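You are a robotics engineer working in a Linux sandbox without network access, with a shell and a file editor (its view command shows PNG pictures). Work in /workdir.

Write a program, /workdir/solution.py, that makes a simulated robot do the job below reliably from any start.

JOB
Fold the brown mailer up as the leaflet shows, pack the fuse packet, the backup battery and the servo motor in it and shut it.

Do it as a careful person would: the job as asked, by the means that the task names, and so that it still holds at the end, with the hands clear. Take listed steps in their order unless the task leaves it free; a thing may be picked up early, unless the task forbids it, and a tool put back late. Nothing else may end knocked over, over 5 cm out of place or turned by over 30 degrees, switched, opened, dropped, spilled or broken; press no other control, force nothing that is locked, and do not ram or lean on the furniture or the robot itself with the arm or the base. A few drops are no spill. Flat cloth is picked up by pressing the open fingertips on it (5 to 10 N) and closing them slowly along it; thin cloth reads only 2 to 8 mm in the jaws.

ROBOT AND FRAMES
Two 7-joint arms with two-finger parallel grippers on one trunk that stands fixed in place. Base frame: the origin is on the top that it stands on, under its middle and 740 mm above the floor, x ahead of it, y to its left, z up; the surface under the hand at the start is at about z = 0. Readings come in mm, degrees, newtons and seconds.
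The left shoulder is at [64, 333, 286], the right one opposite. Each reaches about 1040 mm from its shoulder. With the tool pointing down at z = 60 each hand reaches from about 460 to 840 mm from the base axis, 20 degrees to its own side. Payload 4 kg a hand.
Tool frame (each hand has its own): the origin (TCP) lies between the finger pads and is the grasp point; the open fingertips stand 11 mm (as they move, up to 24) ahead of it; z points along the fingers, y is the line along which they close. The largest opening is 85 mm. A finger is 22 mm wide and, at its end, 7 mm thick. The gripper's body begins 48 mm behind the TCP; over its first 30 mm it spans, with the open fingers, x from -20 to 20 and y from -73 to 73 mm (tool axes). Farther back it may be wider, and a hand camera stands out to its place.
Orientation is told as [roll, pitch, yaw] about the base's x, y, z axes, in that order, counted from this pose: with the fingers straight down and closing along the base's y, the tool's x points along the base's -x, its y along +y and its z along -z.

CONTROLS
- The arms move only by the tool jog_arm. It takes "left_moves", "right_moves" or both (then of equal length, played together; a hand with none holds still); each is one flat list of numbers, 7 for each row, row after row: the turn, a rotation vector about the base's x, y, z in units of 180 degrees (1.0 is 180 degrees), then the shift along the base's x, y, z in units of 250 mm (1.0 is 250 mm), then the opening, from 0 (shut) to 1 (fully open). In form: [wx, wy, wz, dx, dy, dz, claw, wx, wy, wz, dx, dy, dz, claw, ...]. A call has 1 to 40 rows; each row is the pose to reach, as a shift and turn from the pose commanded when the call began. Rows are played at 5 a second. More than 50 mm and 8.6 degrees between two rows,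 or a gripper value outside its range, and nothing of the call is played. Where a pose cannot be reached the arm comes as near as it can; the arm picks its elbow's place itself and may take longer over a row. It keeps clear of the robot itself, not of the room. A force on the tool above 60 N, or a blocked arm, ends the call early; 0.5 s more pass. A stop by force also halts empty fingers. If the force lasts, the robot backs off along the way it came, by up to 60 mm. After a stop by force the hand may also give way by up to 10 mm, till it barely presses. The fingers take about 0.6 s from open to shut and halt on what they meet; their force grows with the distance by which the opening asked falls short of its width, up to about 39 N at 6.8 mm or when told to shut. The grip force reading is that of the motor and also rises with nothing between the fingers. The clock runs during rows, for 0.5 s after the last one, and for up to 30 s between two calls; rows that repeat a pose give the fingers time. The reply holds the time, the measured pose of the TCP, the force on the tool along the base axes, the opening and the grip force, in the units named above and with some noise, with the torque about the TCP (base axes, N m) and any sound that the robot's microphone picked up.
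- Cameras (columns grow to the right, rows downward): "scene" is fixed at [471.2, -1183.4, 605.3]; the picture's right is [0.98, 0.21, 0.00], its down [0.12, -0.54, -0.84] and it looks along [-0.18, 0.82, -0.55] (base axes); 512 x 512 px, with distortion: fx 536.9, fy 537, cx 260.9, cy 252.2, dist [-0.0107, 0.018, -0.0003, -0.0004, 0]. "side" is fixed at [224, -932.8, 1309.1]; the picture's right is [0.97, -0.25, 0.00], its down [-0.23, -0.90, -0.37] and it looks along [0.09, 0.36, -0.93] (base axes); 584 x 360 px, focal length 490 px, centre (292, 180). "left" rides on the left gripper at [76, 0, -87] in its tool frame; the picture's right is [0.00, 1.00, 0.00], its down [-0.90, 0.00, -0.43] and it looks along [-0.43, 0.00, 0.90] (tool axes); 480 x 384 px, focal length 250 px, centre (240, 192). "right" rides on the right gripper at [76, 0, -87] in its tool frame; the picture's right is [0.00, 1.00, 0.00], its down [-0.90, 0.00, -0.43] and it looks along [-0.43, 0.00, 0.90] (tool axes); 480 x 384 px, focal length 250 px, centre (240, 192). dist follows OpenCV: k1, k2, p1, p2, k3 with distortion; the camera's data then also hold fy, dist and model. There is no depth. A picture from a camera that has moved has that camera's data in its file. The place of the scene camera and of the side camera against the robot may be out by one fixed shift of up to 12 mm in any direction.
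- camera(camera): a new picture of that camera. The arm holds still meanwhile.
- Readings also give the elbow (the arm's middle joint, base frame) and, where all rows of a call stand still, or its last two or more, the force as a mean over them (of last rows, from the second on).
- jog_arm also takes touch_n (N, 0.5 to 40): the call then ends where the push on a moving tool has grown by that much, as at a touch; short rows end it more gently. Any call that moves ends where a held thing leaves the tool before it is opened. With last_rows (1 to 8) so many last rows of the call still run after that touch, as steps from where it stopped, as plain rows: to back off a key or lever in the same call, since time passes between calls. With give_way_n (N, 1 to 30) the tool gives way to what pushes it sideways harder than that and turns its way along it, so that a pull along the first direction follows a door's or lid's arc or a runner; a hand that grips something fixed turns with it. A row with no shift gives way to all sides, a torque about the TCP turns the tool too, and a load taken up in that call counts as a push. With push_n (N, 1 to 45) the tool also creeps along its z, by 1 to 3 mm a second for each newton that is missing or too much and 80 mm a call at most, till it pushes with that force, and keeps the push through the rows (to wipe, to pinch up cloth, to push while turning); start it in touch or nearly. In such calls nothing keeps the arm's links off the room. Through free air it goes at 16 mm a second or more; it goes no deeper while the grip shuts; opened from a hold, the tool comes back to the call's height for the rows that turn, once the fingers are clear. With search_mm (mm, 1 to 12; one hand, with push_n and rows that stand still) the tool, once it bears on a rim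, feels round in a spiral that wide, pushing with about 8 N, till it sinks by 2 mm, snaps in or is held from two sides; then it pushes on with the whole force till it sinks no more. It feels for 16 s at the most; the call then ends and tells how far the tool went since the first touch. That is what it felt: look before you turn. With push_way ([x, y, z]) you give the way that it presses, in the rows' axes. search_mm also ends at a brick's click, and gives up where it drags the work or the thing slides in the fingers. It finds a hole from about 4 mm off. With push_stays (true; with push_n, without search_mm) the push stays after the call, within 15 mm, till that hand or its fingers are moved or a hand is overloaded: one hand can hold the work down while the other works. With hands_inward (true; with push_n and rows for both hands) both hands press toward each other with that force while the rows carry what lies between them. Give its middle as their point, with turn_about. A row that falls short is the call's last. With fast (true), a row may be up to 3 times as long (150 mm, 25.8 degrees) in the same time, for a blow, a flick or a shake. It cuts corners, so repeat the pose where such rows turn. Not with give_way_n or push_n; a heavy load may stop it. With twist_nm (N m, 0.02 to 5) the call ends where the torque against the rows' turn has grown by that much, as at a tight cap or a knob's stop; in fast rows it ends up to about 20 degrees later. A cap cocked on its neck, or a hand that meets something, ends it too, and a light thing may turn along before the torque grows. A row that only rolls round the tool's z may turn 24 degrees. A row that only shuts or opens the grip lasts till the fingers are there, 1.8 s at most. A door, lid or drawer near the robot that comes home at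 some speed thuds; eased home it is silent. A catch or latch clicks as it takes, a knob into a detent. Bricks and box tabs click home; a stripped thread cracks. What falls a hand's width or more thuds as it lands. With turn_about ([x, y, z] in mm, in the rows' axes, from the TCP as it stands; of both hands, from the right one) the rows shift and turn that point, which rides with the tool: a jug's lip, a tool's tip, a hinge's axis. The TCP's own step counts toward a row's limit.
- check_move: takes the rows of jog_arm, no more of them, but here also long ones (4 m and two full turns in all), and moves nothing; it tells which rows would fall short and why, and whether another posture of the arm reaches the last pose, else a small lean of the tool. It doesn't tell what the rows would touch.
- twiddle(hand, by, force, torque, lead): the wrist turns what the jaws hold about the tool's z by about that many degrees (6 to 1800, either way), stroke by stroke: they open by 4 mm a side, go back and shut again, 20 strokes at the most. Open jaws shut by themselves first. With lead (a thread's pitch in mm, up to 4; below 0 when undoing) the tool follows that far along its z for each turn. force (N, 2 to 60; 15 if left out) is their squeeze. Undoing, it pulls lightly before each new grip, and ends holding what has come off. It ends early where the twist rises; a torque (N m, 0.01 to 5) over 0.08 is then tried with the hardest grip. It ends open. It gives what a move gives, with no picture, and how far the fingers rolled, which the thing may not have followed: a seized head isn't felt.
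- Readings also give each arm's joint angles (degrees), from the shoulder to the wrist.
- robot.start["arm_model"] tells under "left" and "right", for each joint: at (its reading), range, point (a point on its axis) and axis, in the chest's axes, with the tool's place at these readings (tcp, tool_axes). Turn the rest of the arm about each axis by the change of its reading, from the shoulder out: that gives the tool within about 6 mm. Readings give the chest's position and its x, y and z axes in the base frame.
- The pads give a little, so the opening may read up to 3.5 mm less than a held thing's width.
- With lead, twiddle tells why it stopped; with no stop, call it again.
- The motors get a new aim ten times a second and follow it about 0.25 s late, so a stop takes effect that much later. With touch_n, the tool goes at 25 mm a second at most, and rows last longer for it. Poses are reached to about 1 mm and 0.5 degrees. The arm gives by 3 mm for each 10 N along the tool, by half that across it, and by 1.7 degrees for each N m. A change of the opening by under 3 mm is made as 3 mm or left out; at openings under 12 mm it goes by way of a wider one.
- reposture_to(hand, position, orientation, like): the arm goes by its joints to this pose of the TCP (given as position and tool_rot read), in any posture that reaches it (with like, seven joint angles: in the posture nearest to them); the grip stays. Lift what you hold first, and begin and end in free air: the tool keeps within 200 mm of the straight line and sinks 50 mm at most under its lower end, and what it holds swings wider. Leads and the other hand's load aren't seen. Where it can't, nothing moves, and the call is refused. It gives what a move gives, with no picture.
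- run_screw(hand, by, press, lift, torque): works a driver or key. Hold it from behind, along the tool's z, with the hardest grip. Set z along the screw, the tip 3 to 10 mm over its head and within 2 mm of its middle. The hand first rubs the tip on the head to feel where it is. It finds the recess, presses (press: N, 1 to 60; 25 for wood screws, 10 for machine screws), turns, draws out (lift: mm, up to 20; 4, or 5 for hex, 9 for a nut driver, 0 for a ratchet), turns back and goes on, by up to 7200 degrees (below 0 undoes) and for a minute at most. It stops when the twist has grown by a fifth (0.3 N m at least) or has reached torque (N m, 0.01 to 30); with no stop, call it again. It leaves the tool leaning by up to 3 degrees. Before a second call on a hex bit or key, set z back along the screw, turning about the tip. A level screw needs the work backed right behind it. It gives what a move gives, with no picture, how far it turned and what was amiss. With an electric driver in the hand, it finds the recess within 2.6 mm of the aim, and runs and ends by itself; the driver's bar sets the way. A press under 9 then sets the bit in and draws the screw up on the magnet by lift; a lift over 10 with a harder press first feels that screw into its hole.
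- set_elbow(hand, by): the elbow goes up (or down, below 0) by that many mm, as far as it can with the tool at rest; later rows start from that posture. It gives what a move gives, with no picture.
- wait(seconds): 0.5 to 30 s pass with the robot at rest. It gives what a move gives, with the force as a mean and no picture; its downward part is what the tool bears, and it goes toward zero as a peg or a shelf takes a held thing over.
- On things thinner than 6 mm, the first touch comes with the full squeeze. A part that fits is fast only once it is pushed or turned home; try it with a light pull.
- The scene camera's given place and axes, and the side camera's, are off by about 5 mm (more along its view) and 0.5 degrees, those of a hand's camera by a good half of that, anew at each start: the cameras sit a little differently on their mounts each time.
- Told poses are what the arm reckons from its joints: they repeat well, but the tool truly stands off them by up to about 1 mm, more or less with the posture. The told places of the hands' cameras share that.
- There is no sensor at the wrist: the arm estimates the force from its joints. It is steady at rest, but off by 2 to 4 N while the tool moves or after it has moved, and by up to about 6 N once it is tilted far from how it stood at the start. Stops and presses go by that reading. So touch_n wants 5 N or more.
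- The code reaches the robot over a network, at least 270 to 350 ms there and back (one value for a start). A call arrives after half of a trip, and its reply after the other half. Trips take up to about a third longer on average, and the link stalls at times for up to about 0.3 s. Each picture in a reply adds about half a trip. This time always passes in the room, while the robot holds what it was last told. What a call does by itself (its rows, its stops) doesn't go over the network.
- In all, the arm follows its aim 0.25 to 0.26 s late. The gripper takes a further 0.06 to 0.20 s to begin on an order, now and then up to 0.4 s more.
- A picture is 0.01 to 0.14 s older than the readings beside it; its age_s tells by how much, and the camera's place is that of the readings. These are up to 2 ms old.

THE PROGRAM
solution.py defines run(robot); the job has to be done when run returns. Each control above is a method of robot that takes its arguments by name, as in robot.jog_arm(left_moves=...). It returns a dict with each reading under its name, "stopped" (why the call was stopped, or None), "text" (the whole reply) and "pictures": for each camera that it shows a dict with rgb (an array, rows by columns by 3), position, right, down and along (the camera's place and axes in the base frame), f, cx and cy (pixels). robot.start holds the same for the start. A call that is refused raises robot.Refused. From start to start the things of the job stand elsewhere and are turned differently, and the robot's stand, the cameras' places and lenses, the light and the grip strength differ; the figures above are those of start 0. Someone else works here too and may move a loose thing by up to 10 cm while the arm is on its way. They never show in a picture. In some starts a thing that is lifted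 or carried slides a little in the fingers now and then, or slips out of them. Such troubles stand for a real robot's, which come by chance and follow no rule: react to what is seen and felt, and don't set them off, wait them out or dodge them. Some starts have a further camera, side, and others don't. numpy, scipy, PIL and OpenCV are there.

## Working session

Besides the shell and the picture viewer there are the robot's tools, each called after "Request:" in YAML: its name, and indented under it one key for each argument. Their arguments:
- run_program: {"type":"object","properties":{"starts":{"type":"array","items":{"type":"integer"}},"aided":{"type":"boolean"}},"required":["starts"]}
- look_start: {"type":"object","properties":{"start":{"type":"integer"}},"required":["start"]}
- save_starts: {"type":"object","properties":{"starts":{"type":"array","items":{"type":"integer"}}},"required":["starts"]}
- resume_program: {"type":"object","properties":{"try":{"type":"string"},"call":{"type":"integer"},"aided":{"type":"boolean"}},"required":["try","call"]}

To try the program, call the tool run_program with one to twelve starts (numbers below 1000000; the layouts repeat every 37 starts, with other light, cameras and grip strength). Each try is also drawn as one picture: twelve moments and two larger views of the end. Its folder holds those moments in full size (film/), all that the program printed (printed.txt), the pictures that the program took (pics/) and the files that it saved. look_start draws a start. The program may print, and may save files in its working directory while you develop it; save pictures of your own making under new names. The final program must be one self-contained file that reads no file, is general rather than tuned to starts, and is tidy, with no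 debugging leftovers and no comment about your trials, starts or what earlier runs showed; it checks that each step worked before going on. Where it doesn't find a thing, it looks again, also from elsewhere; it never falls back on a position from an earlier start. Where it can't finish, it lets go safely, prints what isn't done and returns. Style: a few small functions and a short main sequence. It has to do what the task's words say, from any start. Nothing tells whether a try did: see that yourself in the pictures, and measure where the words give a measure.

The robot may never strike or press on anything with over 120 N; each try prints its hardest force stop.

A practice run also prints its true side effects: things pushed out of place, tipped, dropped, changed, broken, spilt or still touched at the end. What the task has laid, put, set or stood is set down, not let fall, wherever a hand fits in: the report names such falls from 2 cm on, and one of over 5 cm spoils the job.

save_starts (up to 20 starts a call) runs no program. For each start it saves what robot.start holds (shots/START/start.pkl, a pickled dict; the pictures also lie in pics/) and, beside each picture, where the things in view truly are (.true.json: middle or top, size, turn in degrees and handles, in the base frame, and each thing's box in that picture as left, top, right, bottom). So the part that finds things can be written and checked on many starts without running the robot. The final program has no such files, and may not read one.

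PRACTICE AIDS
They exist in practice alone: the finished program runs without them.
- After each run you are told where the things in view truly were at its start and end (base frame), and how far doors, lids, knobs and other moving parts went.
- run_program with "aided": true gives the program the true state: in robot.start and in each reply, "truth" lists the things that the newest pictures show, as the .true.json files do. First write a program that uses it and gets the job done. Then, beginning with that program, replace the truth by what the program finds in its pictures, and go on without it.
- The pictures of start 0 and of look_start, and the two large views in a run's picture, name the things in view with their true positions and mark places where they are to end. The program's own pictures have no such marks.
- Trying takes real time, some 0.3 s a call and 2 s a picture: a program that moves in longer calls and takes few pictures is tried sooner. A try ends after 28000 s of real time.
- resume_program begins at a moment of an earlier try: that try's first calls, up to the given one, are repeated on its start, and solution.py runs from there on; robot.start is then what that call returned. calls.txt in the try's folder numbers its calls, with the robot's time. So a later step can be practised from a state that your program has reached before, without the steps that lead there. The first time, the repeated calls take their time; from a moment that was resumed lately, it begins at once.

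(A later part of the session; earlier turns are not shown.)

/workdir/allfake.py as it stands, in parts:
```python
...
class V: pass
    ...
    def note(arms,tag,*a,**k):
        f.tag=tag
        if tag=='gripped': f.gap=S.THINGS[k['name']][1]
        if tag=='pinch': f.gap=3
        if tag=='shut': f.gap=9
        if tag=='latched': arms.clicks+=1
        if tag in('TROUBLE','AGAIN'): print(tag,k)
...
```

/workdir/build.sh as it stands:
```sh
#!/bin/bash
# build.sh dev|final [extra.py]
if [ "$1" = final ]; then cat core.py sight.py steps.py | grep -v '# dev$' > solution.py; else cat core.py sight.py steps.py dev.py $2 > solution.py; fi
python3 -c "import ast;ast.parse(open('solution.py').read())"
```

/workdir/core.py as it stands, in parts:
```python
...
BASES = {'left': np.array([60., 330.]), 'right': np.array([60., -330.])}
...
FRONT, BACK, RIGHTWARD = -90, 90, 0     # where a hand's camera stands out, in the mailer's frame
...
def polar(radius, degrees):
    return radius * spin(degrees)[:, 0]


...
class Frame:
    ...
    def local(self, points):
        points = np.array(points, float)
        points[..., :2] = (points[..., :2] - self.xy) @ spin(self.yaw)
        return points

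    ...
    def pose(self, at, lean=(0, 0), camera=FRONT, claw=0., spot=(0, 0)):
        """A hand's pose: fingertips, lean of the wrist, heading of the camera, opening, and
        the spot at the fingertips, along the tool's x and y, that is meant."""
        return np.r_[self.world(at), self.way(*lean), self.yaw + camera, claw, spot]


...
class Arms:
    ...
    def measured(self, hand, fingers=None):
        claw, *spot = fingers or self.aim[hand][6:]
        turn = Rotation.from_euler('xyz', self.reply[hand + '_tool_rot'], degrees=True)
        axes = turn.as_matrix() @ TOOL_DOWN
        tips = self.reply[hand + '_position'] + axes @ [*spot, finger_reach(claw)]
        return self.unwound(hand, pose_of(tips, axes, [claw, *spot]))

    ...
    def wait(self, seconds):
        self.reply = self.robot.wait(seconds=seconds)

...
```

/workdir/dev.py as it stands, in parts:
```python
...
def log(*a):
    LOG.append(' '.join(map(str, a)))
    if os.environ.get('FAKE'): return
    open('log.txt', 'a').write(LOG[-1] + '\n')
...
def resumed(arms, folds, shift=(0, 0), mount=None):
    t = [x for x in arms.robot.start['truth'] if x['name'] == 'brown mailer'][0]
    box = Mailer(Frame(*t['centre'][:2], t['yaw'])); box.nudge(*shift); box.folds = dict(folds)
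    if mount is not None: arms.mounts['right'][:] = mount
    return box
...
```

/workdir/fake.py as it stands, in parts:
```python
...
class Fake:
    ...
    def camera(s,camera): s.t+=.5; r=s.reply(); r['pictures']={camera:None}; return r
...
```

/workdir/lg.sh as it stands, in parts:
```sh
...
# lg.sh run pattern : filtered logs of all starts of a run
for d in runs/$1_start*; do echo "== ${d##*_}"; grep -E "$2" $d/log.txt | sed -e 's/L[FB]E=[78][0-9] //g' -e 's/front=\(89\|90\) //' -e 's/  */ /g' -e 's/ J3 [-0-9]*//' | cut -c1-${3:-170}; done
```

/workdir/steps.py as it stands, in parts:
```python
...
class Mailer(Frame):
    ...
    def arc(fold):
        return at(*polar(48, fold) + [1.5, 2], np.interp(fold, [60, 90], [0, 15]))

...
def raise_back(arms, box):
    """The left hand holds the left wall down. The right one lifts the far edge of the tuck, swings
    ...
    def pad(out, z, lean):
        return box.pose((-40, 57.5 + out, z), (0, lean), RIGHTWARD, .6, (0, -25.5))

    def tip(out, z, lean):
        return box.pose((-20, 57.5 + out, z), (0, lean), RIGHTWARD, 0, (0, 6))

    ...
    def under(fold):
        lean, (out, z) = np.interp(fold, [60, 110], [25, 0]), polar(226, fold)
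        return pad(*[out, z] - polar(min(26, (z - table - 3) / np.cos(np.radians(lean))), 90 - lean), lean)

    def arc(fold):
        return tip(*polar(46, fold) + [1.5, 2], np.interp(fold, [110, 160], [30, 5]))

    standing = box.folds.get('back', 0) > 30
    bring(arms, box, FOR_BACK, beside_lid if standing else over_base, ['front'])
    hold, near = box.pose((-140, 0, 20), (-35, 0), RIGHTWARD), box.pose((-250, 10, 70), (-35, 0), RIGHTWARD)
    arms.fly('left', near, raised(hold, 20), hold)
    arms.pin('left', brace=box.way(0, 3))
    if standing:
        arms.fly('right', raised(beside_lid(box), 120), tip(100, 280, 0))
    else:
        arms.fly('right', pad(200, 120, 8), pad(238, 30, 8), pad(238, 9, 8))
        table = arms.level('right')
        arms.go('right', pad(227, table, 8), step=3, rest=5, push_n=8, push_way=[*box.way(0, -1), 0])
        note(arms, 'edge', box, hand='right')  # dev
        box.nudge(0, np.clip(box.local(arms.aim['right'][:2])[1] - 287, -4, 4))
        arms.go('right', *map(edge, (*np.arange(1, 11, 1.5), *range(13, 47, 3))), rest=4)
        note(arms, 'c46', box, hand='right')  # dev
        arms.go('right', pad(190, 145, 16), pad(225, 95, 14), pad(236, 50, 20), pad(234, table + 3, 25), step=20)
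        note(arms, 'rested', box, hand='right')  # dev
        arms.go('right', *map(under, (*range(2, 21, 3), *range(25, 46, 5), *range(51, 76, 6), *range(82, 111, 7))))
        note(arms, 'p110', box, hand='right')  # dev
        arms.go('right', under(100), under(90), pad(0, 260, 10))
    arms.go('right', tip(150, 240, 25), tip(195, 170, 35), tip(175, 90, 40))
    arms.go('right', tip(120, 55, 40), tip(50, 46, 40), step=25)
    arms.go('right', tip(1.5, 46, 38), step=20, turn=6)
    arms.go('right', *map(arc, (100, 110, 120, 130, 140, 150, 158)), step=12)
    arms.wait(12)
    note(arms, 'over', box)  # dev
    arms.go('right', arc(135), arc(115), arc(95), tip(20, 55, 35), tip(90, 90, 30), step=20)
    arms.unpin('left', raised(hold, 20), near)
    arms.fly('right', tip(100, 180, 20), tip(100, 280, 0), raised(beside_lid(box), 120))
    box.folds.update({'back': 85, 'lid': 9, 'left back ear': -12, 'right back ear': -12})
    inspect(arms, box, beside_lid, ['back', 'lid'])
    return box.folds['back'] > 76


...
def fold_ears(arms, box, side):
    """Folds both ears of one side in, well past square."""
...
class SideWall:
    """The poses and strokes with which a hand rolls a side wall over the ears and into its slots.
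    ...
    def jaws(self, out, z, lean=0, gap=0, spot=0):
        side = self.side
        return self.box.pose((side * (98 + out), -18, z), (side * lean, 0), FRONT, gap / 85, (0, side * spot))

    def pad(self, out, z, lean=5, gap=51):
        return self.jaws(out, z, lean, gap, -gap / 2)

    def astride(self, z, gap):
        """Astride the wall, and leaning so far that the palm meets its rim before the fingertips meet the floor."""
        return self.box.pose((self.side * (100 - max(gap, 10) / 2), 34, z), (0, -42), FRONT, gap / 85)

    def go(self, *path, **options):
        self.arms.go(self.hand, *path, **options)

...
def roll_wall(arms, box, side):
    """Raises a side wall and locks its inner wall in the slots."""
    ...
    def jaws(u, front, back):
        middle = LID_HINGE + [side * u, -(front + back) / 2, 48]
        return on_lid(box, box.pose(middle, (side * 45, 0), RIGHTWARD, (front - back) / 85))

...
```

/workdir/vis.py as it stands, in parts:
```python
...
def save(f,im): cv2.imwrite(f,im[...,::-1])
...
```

Request:
resume_program:
  try: "runs/065_start17"
  call: 117
  aided: true

```text
start 17: the program crashed; ended at 316 s after 1 calls; force stops 0; side effects: spares mailer front is still touched; spares mailer right side is still touched; spares mailer right inner is still touched; picture: runs/066_start17/film.png
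truly, at the start (base frame, mm): brown mailer middle [399.0, -441.0, 2.0], turned 44.0 degrees; fuse packet middle [547.0, -599.0, 9.0], turned -3.0 degrees; brown mailer inside top [396.0, -438.0, 3.0], turned 44.0 degrees; backup battery middle [648.0, -528.0, 9.0], turned 83.0 degrees; servo motor middle [577.0, -487.0, 9.0], turned 109.0 degrees; leaflet middle [547.0, -81.0, 133.0], turned -44.0 degrees; brown mailer front wall middle [461.0, -504.0, 2.0], turned to 0.0 degrees (shut 90.0, open 0.0); brown mailer left front ear middle [374.0, -588.0, 2.0], turned to -0.0 degrees (shut 90.0, open 0.0); brown mailer left outer wall middle [306.0, -532.0, 2.0], turned to -0.0 degrees (shut 90.0, open 0.0); brown mailer right front ear middle [546.0, -419.0, 2.0], turned to -0.0 degrees (shut 90.0, open 0.0); brown mailer left wall top middle [281.0, -556.0, 2.0], turned to -0.0 degrees (shut 90.0, open 0.0); brown mailer left inner wall middle [257.0, -580.0, 2.0], turned to -0.0 degrees (shut 90.0, open 0.0); model arm hand middle [820.0, -682.0, 270.0], turned to -0.0 degrees (shut -15.0, open 90.0); brown mailer right outer wall middle [492.0, -350.0, 2.0], turned to -0.0 degrees (shut 90.0, open 0.0); model arm forearm middle [820.0, -670.0, 213.0], turned to -0.0 degrees (shut -15.0, open 95.0); brown mailer back wall middle [337.0, -377.0, 2.0], turned to -0.0 degrees (shut 90.0, open 0.0)
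truly, at the end (base frame, mm): brown mailer middle [382.0, -335.0, 2.0], turned -55.0 degrees; fuse packet middle [547.0, -599.0, 9.0], turned -3.0 degrees; brown mailer inside top [385.0, -333.0, 3.0], turned -55.0 degrees; backup battery middle [648.0, -528.0, 9.0], turned 83.0 degrees; servo motor middle [469.0, -660.0, 9.0], turned 45.0 degrees; brown mailer right inner wall middle [429.0, -402.0, 41.0], turned to 115.5 degrees (shut 90.0, open 0.0); brown mailer right wall top middle [437.0, -414.0, 67.0], turned to 42.5 degrees (shut 90.0, open 0.0); brown mailer right front ear middle [411.0, -431.0, 32.0], turned to 89.5 degrees (shut 90.0, open 0.0); brown mailer right outer wall middle [439.0, -415.0, 33.0], turned to 89.7 degrees (shut 90.0, open 0.0); brown mailer left front ear middle [299.0, -274.0, 32.0], turned to 82.9 degrees (shut 90.0, open 0.0); brown mailer right back ear middle [469.0, -390.0, 37.0], turned to 89.4 degrees (shut 90.0, open 0.0); brown mailer front wall middle [335.0, -368.0, 33.0], turned to 89.7 degrees (shut 90.0, open 0.0); brown mailer left outer wall middle [307.0, -229.0, 2.0], turned to 0.7 degrees (shut 90.0, open 0.0); brown mailer left back ear middle [357.0, -231.0, 37.0], turned to 79.7 degrees (shut 90.0, open 0.0); brown mailer right lid wing middle [500.0, -386.0, 119.0], turned to 13.3 degrees (shut 90.0, open 0.0); brown mailer back wall middle [435.0, -298.0, 32.0], turned to 76.4 degrees (shut 90.0, open 0.0)
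truly, parts that move: brown mailer front wall turns from 90 (shut) to 0 (open) degrees: 0 at the start, 0 to 146.8 on the way, 89.7 at the end; brown mailer left front ear turns from 90 (shut) to 0 (open) degrees: -0 at the start, -27.9 to 150.2 on the way, 82.9 at the end; brown mailer left outer wall turns from 90 (shut) to 0 (open) degrees: -0 at the start, -0.1 to 1 on the way, 0.7 at the end; brown mailer right front ear turns from 90 (shut) to 0 (open) degrees: -0 at the start, -12.7 to 151.8 on the way, 89.5 at the end; brown mailer left wall top turns from 90 (shut) to 0 (open) degrees: -0 at the start, -0.1 to 1.3 on the way, 0.9 at the end; brown mailer left inner wall turns from 90 (shut) to 0 (open) degrees: -0 at the start, -0.1 to -0 on the way, -0 at the end; model arm hand turns from -15 (shut) to 90 (open) degrees: -0 at the start, -0 to -0 on the way, -0 at the end; brown mailer right outer wall turns from 90 (shut) to 0 (open) degrees: -0 at the start, -0.2 to 90 on the way, 89.7 at the end
Traceback (most recent call last):
  File "solution.py", line 1126, in run
    do_job(arms)
    ~~~~~~^^^^^^
  File "solution.py", line 1179, in do_job
    log([(t['name'][13:],t.get('now'),t['centre']) for t in r['truth'] if t['name'].startswith('brown')])
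                                      ~^^^^^^^^^^
KeyError: 'centre'
```

```bash
cd /workdir && ls runs/066_start17 runs/066_start17/film | head -30; python3 -c "
from PIL import Image
a=Image.open('runs/066_start17/right_jam.png').crop((60,20,420,384)).resize((720,728),Image.LANCZOS); a.save('v/a.png')"
```

```text
runs/066_start17:
calls.txt
film
film.png
pics
printed.txt
right_jam.png
solution.py

runs/066_start17/film:
00_0s.png
01_28s.png
02_40s.png
03_62s.png
04_90s.png
05_113s.png
06_128s.png
07_156s.png
08_193s.png
09_240s.png
10_270s.png
11_316s.png
```

View /workdir/v/a.png

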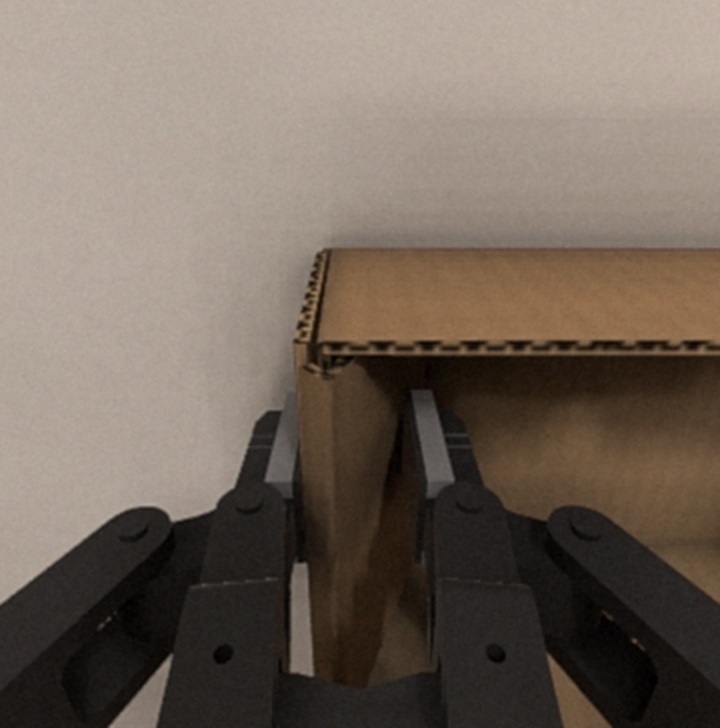

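```bash
cd /workdir && grep -E 'survey|inspect' runs/065_start17/log.txt | head -6 | cut -c1-150; grep survey runs/065_start3[13]/log.txt runs/065_start8/log.txt | cut -c1-150; python3 - <<'E'
s=open('steps.py').read()
s=s.replace("lean, (out, z) = np.interp(fold, [60, 110], [25, 0]), polar(226, fold)","lean, (out, z) = np.interp(fold, [60, 110], [25, 0]), polar(np.interp(fold, [15, 60], [226, 235]), fold)")
s=s.replace("*range(13, 47, 3))), rest=4)","*range(13, 35, 3))), rest=2)")
s=s.replace("arms.go('right', pad(190, 145, 16), pad(225, 95, 14),","arms.go('right', pad(205, 115, 14), pad(228, 85, 14),")
s=s.replace('''    arms.go('right', *map(arc, (100, 110, 120, 130, 140, 150, 158)), step=12)
    arms.wait(12)
''','''    arms.go('right', *map(arc, (100, 110, 120, 130, 140, 150, 158)), step=12)
    for f in (164, 170, 176):  # dev
        note(arms, 'over', box, hand='right')  # dev
        arms.go('right', arc(f), rest=3)  # dev
    note(arms, 'over', box, hand='right')  # dev
    arms.wait(12)
''')
s=s.replace("arms.go('right', arc(135), arc(115), arc(95), tip(20, 55, 35)","arms.go('right', arc(155), arc(135), arc(115), arc(95), tip(20, 55, 35)")
s=s.replace("hold, near = box.pose((-140, 0, 20), (-35, 0), RIGHTWARD), box.pose((-250, 10, 70)","hold, near = box.pose((-140, -15, 20), (-35, 0), RIGHTWARD), box.pose((-250, 0, 70)")
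open('steps.py','w').write(s)
E
```

```text
#9 t19 survey err[ 1.9 -0.6 -0.3] share=0.97 mount=[ 0.1  0.1  0.  -0.3 -0.8 -1.7 -0.2] | 
#22 t53 inspect err[ 1.3  0.1 -0.3] share=0.91 | 
#35 t101 inspect err[ 1.  -0.6 -0.1] share=0.8 front=85.94 | front=87 RFE=-13
#37 t103 inspect err[ 1.2 -0.7 -0. ] share=0.78 front=85.65 | front=87 RFE=-13
#44 t117 inspect err[0.7 0.5 0.3] share=0.8 front=85.93 | front=87 RFE=-13
#64 t184 inspect err[1.4 0.2 0.7] share=0.71 back=88.41 lid=19.72 | LBE=-14 LFE=-13 lid=16 RBE=-14 RFE=-13
runs/065_start31/log.txt:#9 t21 survey err[-2.  -1.7  0.1] share=0.9 mount=[-0.2  0.1 -0.  -0.9 -0.2 -0.2 -0.1] | 
runs/065_start33/log.txt:#9 t20 survey err[ 2.5 -1.4  0.6] share=0.94 mount=[-0.  -0.2 -0.   2.1  1.4 -5.9  0.1] | 
runs/065_start8/log.txt:#9 t21 survey err[0.9 0.9 0.3] share=0.91 mount=[-0.1 -0.2 -0.1  1.4 -1.6 -3.6 -0.1] | 
```

```bash
cd /workdir && cat > x1.py <<'E'
def do_job(arms):
    box=resumed(arms,{'front':86},mount=[0.1,0.1,0,-0.3,-0.8,-1.7,-0.2])
    log(raise_back(arms,box))
    for side in (-1,1): log(fold_ears(arms,box,side))
    for side in (1,-1): log(roll_wall(arms,box,side))
E
./build.sh dev x1.py
```

```text
(no output)
```

Request:
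resume_program:
  try: "runs/065_start17"
  call: 43
  aided: true

```text
start 17: the program ran to its end; ended at 440 s after 130 calls; force stops 0; side effects: none; picture: runs/067_start17/film.png
truly, at the start (base frame, mm): brown mailer middle [399.0, -441.0, 2.0], turned 44.0 degrees; fuse packet middle [547.0, -599.0, 9.0], turned -3.0 degrees; brown mailer inside top [396.0, -438.0, 3.0], turned 44.0 degrees; backup battery middle [648.0, -528.0, 9.0], turned 83.0 degrees; servo motor middle [577.0, -487.0, 9.0], turned 109.0 degrees; leaflet middle [547.0, -81.0, 133.0], turned -44.0 degrees; brown mailer front wall middle [461.0, -504.0, 2.0], turned to 0.0 degrees (shut 90.0, open 0.0); brown mailer left front ear middle [374.0, -588.0, 2.0], turned to -0.0 degrees (shut 90.0, open 0.0); brown mailer left outer wall middle [306.0, -532.0, 2.0], turned to -0.0 degrees (shut 90.0, open 0.0); brown mailer right front ear middle [546.0, -419.0, 2.0], turned to -0.0 degrees (shut 90.0, open 0.0); brown mailer left wall top middle [281.0, -556.0, 2.0], turned to -0.0 degrees (shut 90.0, open 0.0); brown mailer left inner wall middle [257.0, -580.0, 2.0], turned to -0.0 degrees (shut 90.0, open 0.0); model arm hand middle [820.0, -682.0, 270.0], turned to -0.0 degrees (shut -15.0, open 90.0); brown mailer right outer wall middle [492.0, -350.0, 2.0], turned to -0.0 degrees (shut 90.0, open 0.0); model arm forearm middle [820.0, -670.0, 213.0], turned to -0.0 degrees (shut -15.0, open 95.0); brown mailer back wall middle [337.0, -377.0, 2.0], turned to -0.0 degrees (shut 90.0, open 0.0)
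truly, at the end (base frame, mm): brown mailer middle [367.0, -246.0, 2.0], turned -55.0 degrees; fuse packet middle [547.0, -599.0, 9.0], turned -3.0 degrees; brown mailer inside top [370.0, -243.0, 3.0], turned -55.0 degrees; backup battery middle [648.0, -528.0, 9.0], turned 83.0 degrees; servo motor middle [469.0, -660.0, 9.0], turned 45.0 degrees; brown mailer left lid wing middle [361.0, -114.0, 120.0], turned to 0.1 degrees (shut 90.0, open 0.0); pink cloth middle [146.0, -24.0, 17.0], its own corners [[87.0, -79.0, 1.0], [165.0, -61.0, 1.0], [229.0, 74.0, 1.0], [116.0, 59.0, 6.0]], 26% lying open; brown mailer left wall top middle [312.0, -168.0, 65.0], turned to 86.7 degrees (shut 90.0, open 0.0); brown mailer tuck flap middle [432.0, -199.0, 203.0], turned to 0.9 degrees (shut 90.0, open 0.0); brown mailer right lid wing middle [489.0, -294.0, 121.0], turned to 0.8 degrees (shut 90.0, open 0.0); brown mailer right wall top middle [422.0, -323.0, 65.0], turned to 92.7 degrees (shut 90.0, open 0.0); brown mailer left outer wall middle [310.0, -165.0, 33.0], turned to 89.5 degrees (shut 90.0, open 0.0); brown mailer left front ear middle [286.0, -186.0, 31.0], turned to 89.5 degrees (shut 90.0, open 0.0); brown mailer left inner wall middle [314.0, -171.0, 34.0], turned to 92.6 degrees (shut 90.0, open 0.0); brown mailer right front ear middle [397.0, -341.0, 31.0], turned to 89.5 degrees (shut 90.0, open 0.0); brown mailer left back ear middle [372.0, -109.0, 29.0], turned to -59.7 degrees (shut 90.0, open 0.0)
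truly, parts that move: brown mailer front wall turns from 90 (shut) to 0 (open) degrees: 0 at the start, 0 to 146.8 on the way, 90.7 at the end; brown mailer left front ear turns from 90 (shut) to 0 (open) degrees: -0 at the start, -27.9 to 149.3 on the way, 89.5 at the end; brown mailer left outer wall turns from 90 (shut) to 0 (open) degrees: -0 at the start, -0.1 to 90.6 on the way, 89.5 at the end; brown mailer right front ear turns from 90 (shut) to 0 (open) degrees: -0 at the start, -12.7 to 154.8 on the way, 89.5 at the end; brown mailer left wall top turns from 90 (shut) to 0 (open) degrees: -0 at the start, -0.8 to 91.8 on the way, 86.7 at the end; brown mailer left inner wall turns from 90 (shut) to 0 (open) degrees: -0 at the start, -0.1 to 137.3 on the way, 92.6 at the end; model arm hand turns from -15 (shut) to 90 (open) degrees: -0 at the start, -0 to -0 on the way, -0 at the end; brown mailer right outer wall turns from 90 (shut) to 0 (open) degrees: -0 at the start, -0 to 90.5 on the way, 89.6 at the end
Not done: a hand was held up (stopped in row 10 (right hand): the arm was blocked; the commanded pose is now the measured one)
```

```bash
cd /workdir && sed -e 's/  */ /g; s/ J3 [-0-9]*//' runs/067_start17/log.txt | grep -v pinch | cut -c1-190
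```

```text
#2 t118 inspect err[-0.1 0.7 0.2] share=0.8 front=86.05 | front=87 RFE=-13
#8 t134 edge err[0.9 0.4 0.2] | front=87 LFE=-13 | r [-39 287 2] F[2 7 0] gap 52.8 o[-140 -15 9]
#9 t138 c46 err[ 0.6 -0.8 0.2] tilt 1 | back=4 front=87 LFE=-13 lid=37 tuck=9 | r [-40 238 125] F[2 6 3] gap 52.8
#10 t140 rested err[ 0.6 -0.8 0.2] | front=87 LFE=-13 lid=10 | r [-41 287 3] F[0 2 1] gap 51.5
#11 t146 p110 err[ 0.6 -0.8 0.2] | back=90 front=87 LFE=-13 lid=33 tuck=4 | r [-42 -27 194] F[ 1 1 -1] gap 51.5
#16 t157 over err[ 1.8 -3.4 -0.8] | back=142 front=87 LBE=-8 LFE=-13 lid=16 RBE=-7 | r [-20 20 28] F[-3 14 22] gap 0.0
#17 t158 over err[ 1.8 -3.4 -0.8] | back=147 front=86 LBE=-21 LFE=-13 lid=8 RBE=-21 | r [-20 17 24] F[-5 13 27] gap 0.0
#18 t160 over err[ 1.8 -3.4 -0.8] | back=150 front=80 LBE=-32 LFE=-13 lid=4 RBE=-32 | r [-20 16 22] F[-7 13 34] gap 0.0
#19 t162 over err[ 1.8 -3.4 -0.8] | back=155 front=71 LBE=-50 LFE=-13 RBE=-50 | r [-20 14 19] F[-6 10 38] gap 0.0
#20 t175 over err[ 1.8 -3.4 -0.8] | back=162 front=67 LBE=-78 LFE=-12 lid=-10 RBE=-78
#25 t186 inspect err[ 0.6 -1.1 1.1] share=0.52 back=98.92 lid=0.92 | LBE=-45 LFE=-12 RBE=-45 RFE=-13
True
#27 t190 inspect err[ 0.6 -1. 1.1] share=0.54 back=99.04 lid=0.66 | LBE=-45 LFE=-12 RBE=-45 RFE=-13
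#34 t202 inspect err[0.6 1. 0.2] share=0.53 back=93.43 lid=-0.69 | LFE=-12 RBE=-44 RFE=-13
#38 t217 ear err[ 5.6 1.2 -1.8] | back=91 front=90 LBE=-44 LFE=149 LLW=3 RFE=-13 | l [-68 -28 9] F[-7 2 0] gap 0.0
#41 t227 ear err[0.6 1. 0.2] | back=90 front=90 LBE=-44 LFE=84 RFE=-13 | l [-66 31 10] F[0 0 0] gap 0.0
#44 t232 inspect err[ 4.1 -1.3 0.5] share=0.66 back=88.78 left front ear=82.0 left back ear=82.0 | back=90 front=90 RBE=-44 RFE=-13
True
#47 t237 inspect err[0.4 1. 0.2] share=0.51 back=90.23 lid=-1.38 | LBE=-44 LFE=84 RFE=-13
#51 t257 ear err[-3.5 2.5 2.2] | back=89 front=90 LFE=83 RBE=-44 RFE=155 RLW=3 | r [ 68 -29 11] F[6 1 1] gap 0.0
#54 t267 ear err[-0.4 1.6 0.2] | back=87 front=90 LFE=83 RBE=-44 RFE=86 | r [67 29 9] F[ 0 -1 0] gap 0.0
#57 t272 inspect err[ 1.3 2.5 -0.3] share=0.76 back=87.26 right front ear=82.0 right back ear=82.0 | back=87 front=90 LBE=-44 LFE=83 RFE=82
True
#60 t277 inspect err[ 0.5 4.7 -0.8] share=0.62 lid=-2.02 right wall=2.07 right inner wall=-5.96 | LFE=83 RFE=82
#64 t284 inspect err[ 0.6 2.1 -0.3] share=0.8 right wall=5.73 right inner wall=-15.48 | back=88 front=90 LBE=-44 LFE=83 RFE=82
#69 t298 curl err[-1.6 0.1 0.2] | front=90 LFE=83 RBE=-44 RFE=83 RIW=96 RWT=9 | r [155 -18 55] F[3 0 3] gap 52.5 o[-66 -58 38]
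#72 t305 swing err[-1. 0.9 0.2] | front=90 LFE=83 RBE=-58 RFE=89 RIW=17 ROW=86 | r [ 94 -18 99] F[ 2 1 -2] gap 3.2
#74 t309 rest err[-0.2 0.3 0.2] | back=85 front=90 LFE=83 RFE=86 RIW=45 ROW=43 RWT=2 | r [146 -18 136] F[-1 0 -1] gap 24.0
#76 t316 up err[-1. 0.9 0.2] | back=85 front=90 LFE=83 RBE=-54 RFE=89 RIW=71 ROW=85 RWT=8 | r [103 -18 52] F[ 2 -1 0] gap 45.6
#78 t322 shut err[-0.2 0.3 0.2] | back=82 front=90 LFE=83 RBE=-63 RFE=90 RIW=124 ROW=90 RWT=55 | r [ 95 -19 21] F[-1 0 -1] gap 9.1
#80 t326 astride err[0.4 1.1 0.2] tilt 1 | back=79 front=90 LFE=83 RBE=-54 RFE=90 RIW=124 ROW=90 RWT=54 | r [95 33 26] F[-2 -3 -3] gap 10.4
 #81 jog_arm ['heard: click, click']
#81 t331 latched err[0.4 1.1 0.2] clicks=2 | back=81 front=90 LFE=83 RBE=-55 RFE=90 RIW=86 ROW=90 RWT=94 | r [96 31 18] F[-8 8 40] gap 10.4 o[-63 -58 39]
True
#86 t343 inspect err[-1.2 3.9 -0.2] share=0.74 lid=-15.66 left wall=0.0 left inner wall=0.0 | LFE=83 RFE=90 RIW=86 ROW=90 RWT=93
#93 t354 inspect err[-1.2 3.9 -0.3] share=0.77 lid=-15.25 left wall=0.0 left inner wall=0.0 | LFE=83 RFE=90 RIW=86 ROW=90 RWT=93
#97 t363 inspect err[ 5.9 -2.1 0.7] share=0.69 left wall=6.77 left inner wall=-7.23 | back=82 front=90 LFE=83 RBE=-58 RFE=90 RIW=86 ROW=90 RWT=93
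#102 t378 curl err[-1.6 0.4 -0.3] | front=90 LBE=-44 LFE=88 LIW=96 LWT=11 RFE=90 RIW=86 ROW=90 RWT=93 | l [-155 -18 55] F[-2 2 4] gap 48.8 o[ 65 -57 38]
#105 t385 swing err[-0.9 1.1 -0.3] | front=90 LFE=89 LIW=17 LOW=88 RFE=90 RIW=86 ROW=90 RWT=93 | l [-95 -18 101] F[-3 1 2] gap 2.9
#107 t389 rest err[-1.6 0.4 -0.3] | back=82 front=90 LFE=86 LIW=44 LOW=44 LWT=2 RFE=90 RIW=86 ROW=90 RWT=93 | l [-147 -19 138] F[-1 1 1] gap 24.0
#109 t397 up err[-0.9 1.1 -0.3] | front=90 LBE=-50 LFE=89 LIW=69 LOW=86 LWT=7 RFE=90 RIW=87 ROW=90 RWT=93 | l [-103 -18 52] F[-4 -1 2] gap 46.4
#111 t402 shut err[-0.9 1.1 -0.3] | front=90 LBE=-60 LFE=90 LIW=128 LOW=91 LWT=46 RFE=90 RIW=87 ROW=90 RWT=93 | l [-95 -18 25] F[0 1 6] gap 12.0
#113 t407 astride err[-0.4 3.3 -1.3] | front=90 LBE=-61 LFE=90 LIW=125 LOW=90 LWT=53 RFE=90 RIW=87 ROW=90 RWT=93 | l [-94 34 27] F[ 2 -1 1] gap 10.4
 #114 jog_arm ['heard: click, click', 'stopped in row 5 (left hand): the held thing left the tool; the commanded pose is now the measured one']
 #115 jog_arm ['stopped in row 4 (left hand): the held thing left the tool; the commanded pose is now the measured one']
#116 t415 latched err[ 4.8 0.2 -2.3] clicks=2 | front=90 LBE=-61 LFE=90 LIW=89 LOW=90 LWT=92 RFE=90 RIW=87 ROW=90 RWT=93 | l [-89 31 18] F[-11 14 38] gap 10.4 o[ 69 -60 38]
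 #118 jog_arm ['stopped in row 10 (right hand): the arm was blocked; the commanded pose is now the measured one']
end
```

```bash
cd /workdir && tail -18 runs/067_start17/calls.txt; ls runs/067_start17/film runs/067_start17/pics | tail -30; python3 -c "
from PIL import Image
a=Image.open('runs/067_start17/film.png'); print(a.size); a.thumbnail((1100,1100)); a.save('v/a.png')"
```

```text
156 406.9 s jog_arm
157 408.8 s jog_arm
158 410.4 s jog_arm
159 414.6 s jog_arm
160 417.7 s jog_arm
161 420.7 s jog_arm
162 422.3 s jog_arm
163 424.2 s jog_arm
164 425.7 s jog_arm
165 427.4 s jog_arm
166 429.2 s jog_arm
167 431.1 s jog_arm
168 432.3 s jog_arm
169 436.0 s jog_arm
170 437.1 s jog_arm
171 438.2 s jog_arm
172 439.2 s jog_arm
173 440.2 s jog_arm
08_259s.png
09_308s.png
10_385s.png
11_440s.png

runs/067_start17/pics:
060_right.json
060_right.png
090_right.json
090_right.png
092_right.json
092_right.png
100_right.json
100_right.png
113_left.json
113_left.png
116_right.json
116_right.png
128_right.json
128_right.png
132_right.json
132_right.png
136_right.json
136_right.png
162_right.json
162_right.png
169_right.json
169_right.png
174_left.json
174_left.png
(1280, 1000)
```

View /workdir/v/a.png

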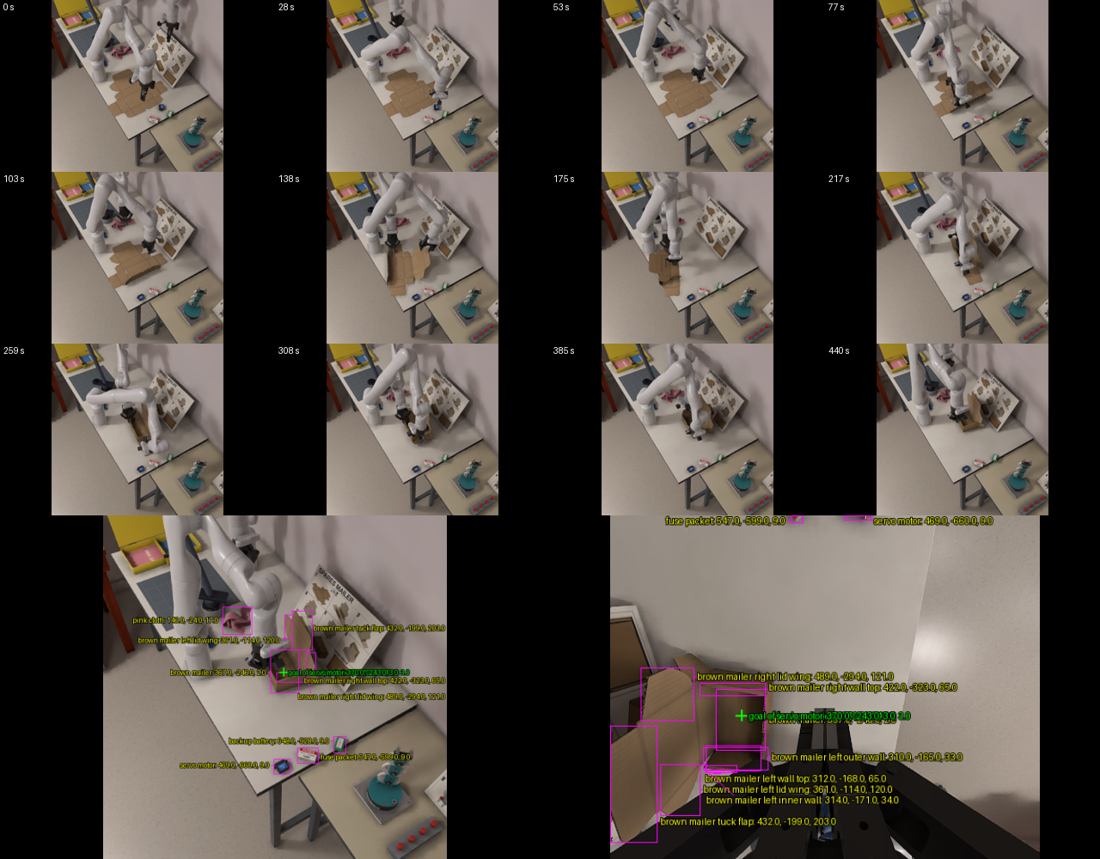

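```bash
cd /workdir && cat > x1.py <<'E'
def show(arms,box,tag):
    from PIL import Image
    r=arms.reply
    for h in BASES: log(tag,h,box.local(arms.measured(h)[:3]).round(0),arms.measured(h)[3:6].round(0),'F',r[h+'_ft_force'],'gap',r[h+'_finger_gap'],'J',np.round(r[h+'_joint angles']),'elbow',r[h+'_elbow'])
    Image.fromarray(arms.robot.camera(camera='scene')['pictures']['scene']['rgb']).save(tag+'.png')
def do_job(arms):
    box=resumed(arms,{}, shift=(-4.8,0)); box.yaw+=2.3
    w=SideWall(arms,box,-1); show(arms,box,'a')
    arms.aim['left']=arms.measured('left',[8/85,0,0])
    w.go(w.astride(24,8),w.astride(24,24),step=10); show(arms,box,'b')
    w.go(w.pad(9,30,0,24),step=10); show(arms,box,'c')
    w.go(w.jaws(-3,30,0,26),step=25); show(arms,box,'d')
    try: w.go(w.jaws(0,120,0,26),step=25)
    finally: show(arms,box,'e')
    try: w.go(w.jaws(90,150,20),step=25)
    finally: show(arms,box,'f')
def clear_hands(arms): pass
E
./build.sh dev x1.py
```

```text
(no output)
```

Request:
resume_program:
  try: "runs/067_start17"
  call: 159
  aided: true

```text
start 17: the program ran to its end; ended at 429 s after 12 calls; force stops 0; side effects: spares mailer front is still touched; spares mailer right inner is still touched; picture: runs/068_start17/film.png
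truly, at the start (base frame, mm): brown mailer middle [399.0, -441.0, 2.0], turned 44.0 degrees; fuse packet middle [547.0, -599.0, 9.0], turned -3.0 degrees; brown mailer inside top [396.0, -438.0, 3.0], turned 44.0 degrees; backup battery middle [648.0, -528.0, 9.0], turned 83.0 degrees; servo motor middle [577.0, -487.0, 9.0], turned 109.0 degrees; leaflet middle [547.0, -81.0, 133.0], turned -44.0 degrees; brown mailer front wall middle [461.0, -504.0, 2.0], turned to 0.0 degrees (shut 90.0, open 0.0); brown mailer left front ear middle [374.0, -588.0, 2.0], turned to -0.0 degrees (shut 90.0, open 0.0); brown mailer left outer wall middle [306.0, -532.0, 2.0], turned to -0.0 degrees (shut 90.0, open 0.0); brown mailer right front ear middle [546.0, -419.0, 2.0], turned to -0.0 degrees (shut 90.0, open 0.0); brown mailer left wall top middle [281.0, -556.0, 2.0], turned to -0.0 degrees (shut 90.0, open 0.0); brown mailer left inner wall middle [257.0, -580.0, 2.0], turned to -0.0 degrees (shut 90.0, open 0.0); model arm hand middle [820.0, -682.0, 270.0], turned to -0.0 degrees (shut -15.0, open 90.0); brown mailer right outer wall middle [492.0, -350.0, 2.0], turned to -0.0 degrees (shut 90.0, open 0.0); model arm forearm middle [820.0, -670.0, 213.0], turned to -0.0 degrees (shut -15.0, open 95.0); brown mailer back wall middle [337.0, -377.0, 2.0], turned to -0.0 degrees (shut 90.0, open 0.0)
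truly, at the end (base frame, mm): brown mailer middle [407.0, -296.0, 9.0], turned -51.0 degrees; fuse packet middle [547.0, -599.0, 9.0], turned -3.0 degrees; brown mailer inside top [410.0, -294.0, 10.0], turned -51.0 degrees; backup battery middle [648.0, -528.0, 9.0], turned 83.0 degrees; servo motor middle [469.0, -660.0, 9.0], turned 45.0 degrees; brown mailer right front ear middle [443.0, -392.0, 32.0], turned to 89.5 degrees (shut 90.0, open 0.0); brown mailer right wall top middle [469.0, -374.0, 65.0], turned to 92.6 degrees (shut 90.0, open 0.0); brown mailer right inner wall middle [465.0, -369.0, 34.0], turned to 86.7 degrees (shut 90.0, open 0.0); brown mailer right outer wall middle [470.0, -375.0, 34.0], turned to 89.6 degrees (shut 90.0, open 0.0); brown mailer front wall middle [364.0, -334.0, 39.0], turned to 90.8 degrees (shut 90.0, open 0.0); brown mailer left lid wing middle [399.0, -172.0, 135.0], turned to 0.1 degrees (shut 90.0, open 0.0); brown mailer left wall top middle [350.0, -226.0, 78.0], turned to 86.9 degrees (shut 90.0, open 0.0); brown mailer back wall middle [456.0, -260.0, 41.0], turned to 82.9 degrees (shut 90.0, open 0.0); brown mailer right lid wing middle [536.0, -344.0, 121.0], turned to 0.8 degrees (shut 90.0, open 0.0); brown mailer right back ear middle [540.0, -330.0, 30.0], turned to -59.1 degrees (shut 90.0, open 0.0); brown mailer left outer wall middle [347.0, -222.0, 47.0], turned to 89.5 degrees (shut 90.0, open 0.0)
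truly, parts that move: brown mailer front wall turns from 90 (shut) to 0 (open) degrees: 0 at the start, 0 to 90.8 on the way, 90.8 at the end; brown mailer left front ear turns from 90 (shut) to 0 (open) degrees: -0 at the start, -12.7 to 149.3 on the way, 89.5 at the end; brown mailer left outer wall turns from 90 (shut) to 0 (open) degrees: -0 at the start, -0.1 to 90.6 on the way, 89.5 at the end; brown mailer right front ear turns from 90 (shut) to 0 (open) degrees: -0 at the start, -12.7 to 154.8 on the way, 89.5 at the end; brown mailer left wall top turns from 90 (shut) to 0 (open) degrees: -0 at the start, -0.8 to 92 on the way, 86.9 at the end; brown mailer left inner wall turns from 90 (shut) to 0 (open) degrees: -0 at the start, -0.1 to 137.3 on the way, 92.4 at the end; model arm hand turns from -15 (shut) to 90 (open) degrees: -0 at the start, -0 to -0 on the way, -0 at the end; brown mailer right outer wall turns from 90 (shut) to 0 (open) degrees: -0 at the start, -0 to 90.5 on the way, 89.6 at the end
```

```bash
cd /workdir && cut -c1-230 runs/068_start17/log.txt; python3 -c "
from PIL import Image
im=[Image.open('runs/068_start17/%s.png'%t).crop((60,40,380,320)).resize((480,420),Image.LANCZOS) for t in 'aef']
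a=Image.new('RGB',(1440,420))
for i,x in enumerate(im): a.paste(x,(480*i,0))
a.save('v/a.png')"
```

```text
a left [-89.  30.  18.] [ -31.  -26. -139.] F [3.2, 17.5, 37.5] gap 10.4 J [79. 75.  6. 38. 30. 88. 55.] elbow [140.0, -69.1, 393.0]
a right [ 69. -61.  38.] [ 13. -17. -52.] F [0.6, -5.7, 0.0] gap 3.2 J [ -5.  42.  23. 106. -29.  59.  -6.] elbow [339.8, -359.9, 599.1]
b left [-89.  30.  19.] [ -32.  -27. -140.] F [1.6, 10.3, 30.5] gap 24.0 J [80. 76.  7. 37. 30. 89. 56.] elbow [137.0, -70.9, 388.1]
b right [ 69. -61.  38.] [ 13. -17. -52.] F [2.7, -4.9, 0.2] gap 3.2 J [ -5.  42.  23. 106. -29.  59.  -6.] elbow [340.0, -361.0, 598.0]
c left [-113.  -24.    7.] [  -1.   -2. -141.] F [1.6, 1.4, 1.0] gap 24.3 J [ 61.  60. -12.  61.  14.  61.  66.] elbow [244.0, 14.9, 495.0]
c right [ 67. -60.  38.] [ 14. -17. -51.] F [0.8, 0.4, -0.9] gap 2.9 J [ -5.  42.  23. 106. -29.  59.  -6.] elbow [340.1, -359.0, 599.0]
d left [-101.  -24.    7.] [  -1.   -2. -141.] F [1.6, 1.2, 0.9] gap 24.3 J [ 61.  60. -12.  61.  14.  61.  67.] elbow [244.0, 14.9, 495.0]
d right [ 67. -60.  38.] [ 13. -17. -51.] F [0.8, 0.5, -1.2] gap 2.9 J [ -5.  42.  23. 106. -29.  59.  -6.] elbow [340.1, -359.0, 599.0]
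e left [-102.  -24.   96.] [  -1.   -1. -141.] F [5.3, -4.9, -2.2] gap 25.6 J [ 60.  54. -14.  57.  14.  71.  68.] elbow [234.1, 39.0, 534.9]
e right [ 62. -58.  42.] [ 14. -17. -51.] F [-5.0, 7.1, 9.5] gap 3.2 J [ -5.  41.  23. 106. -29.  60.  -6.] elbow [336.9, -360.0, 600.9]
   #10 jog_arm ['stopped in row 5 (left hand): the held thing left the tool; the commanded pose is now the measured one']
f left [-189.  -18.  150.] [ -13.   15. -140.] F [-0.3, 0.9, 0.7] gap 0.0 J [ 64.  27. -10. 102.  21.  34.  52.] elbow [149.0, 161.0, 661.1]
f right [ 68. -59.  39.] [ 13. -16. -51.] F [1.7, -0.9, -0.2] gap 2.9 J [ -5.  41.  23. 106. -28.  59.  -6.] elbow [338.0, -358.0, 600.1]
end
```

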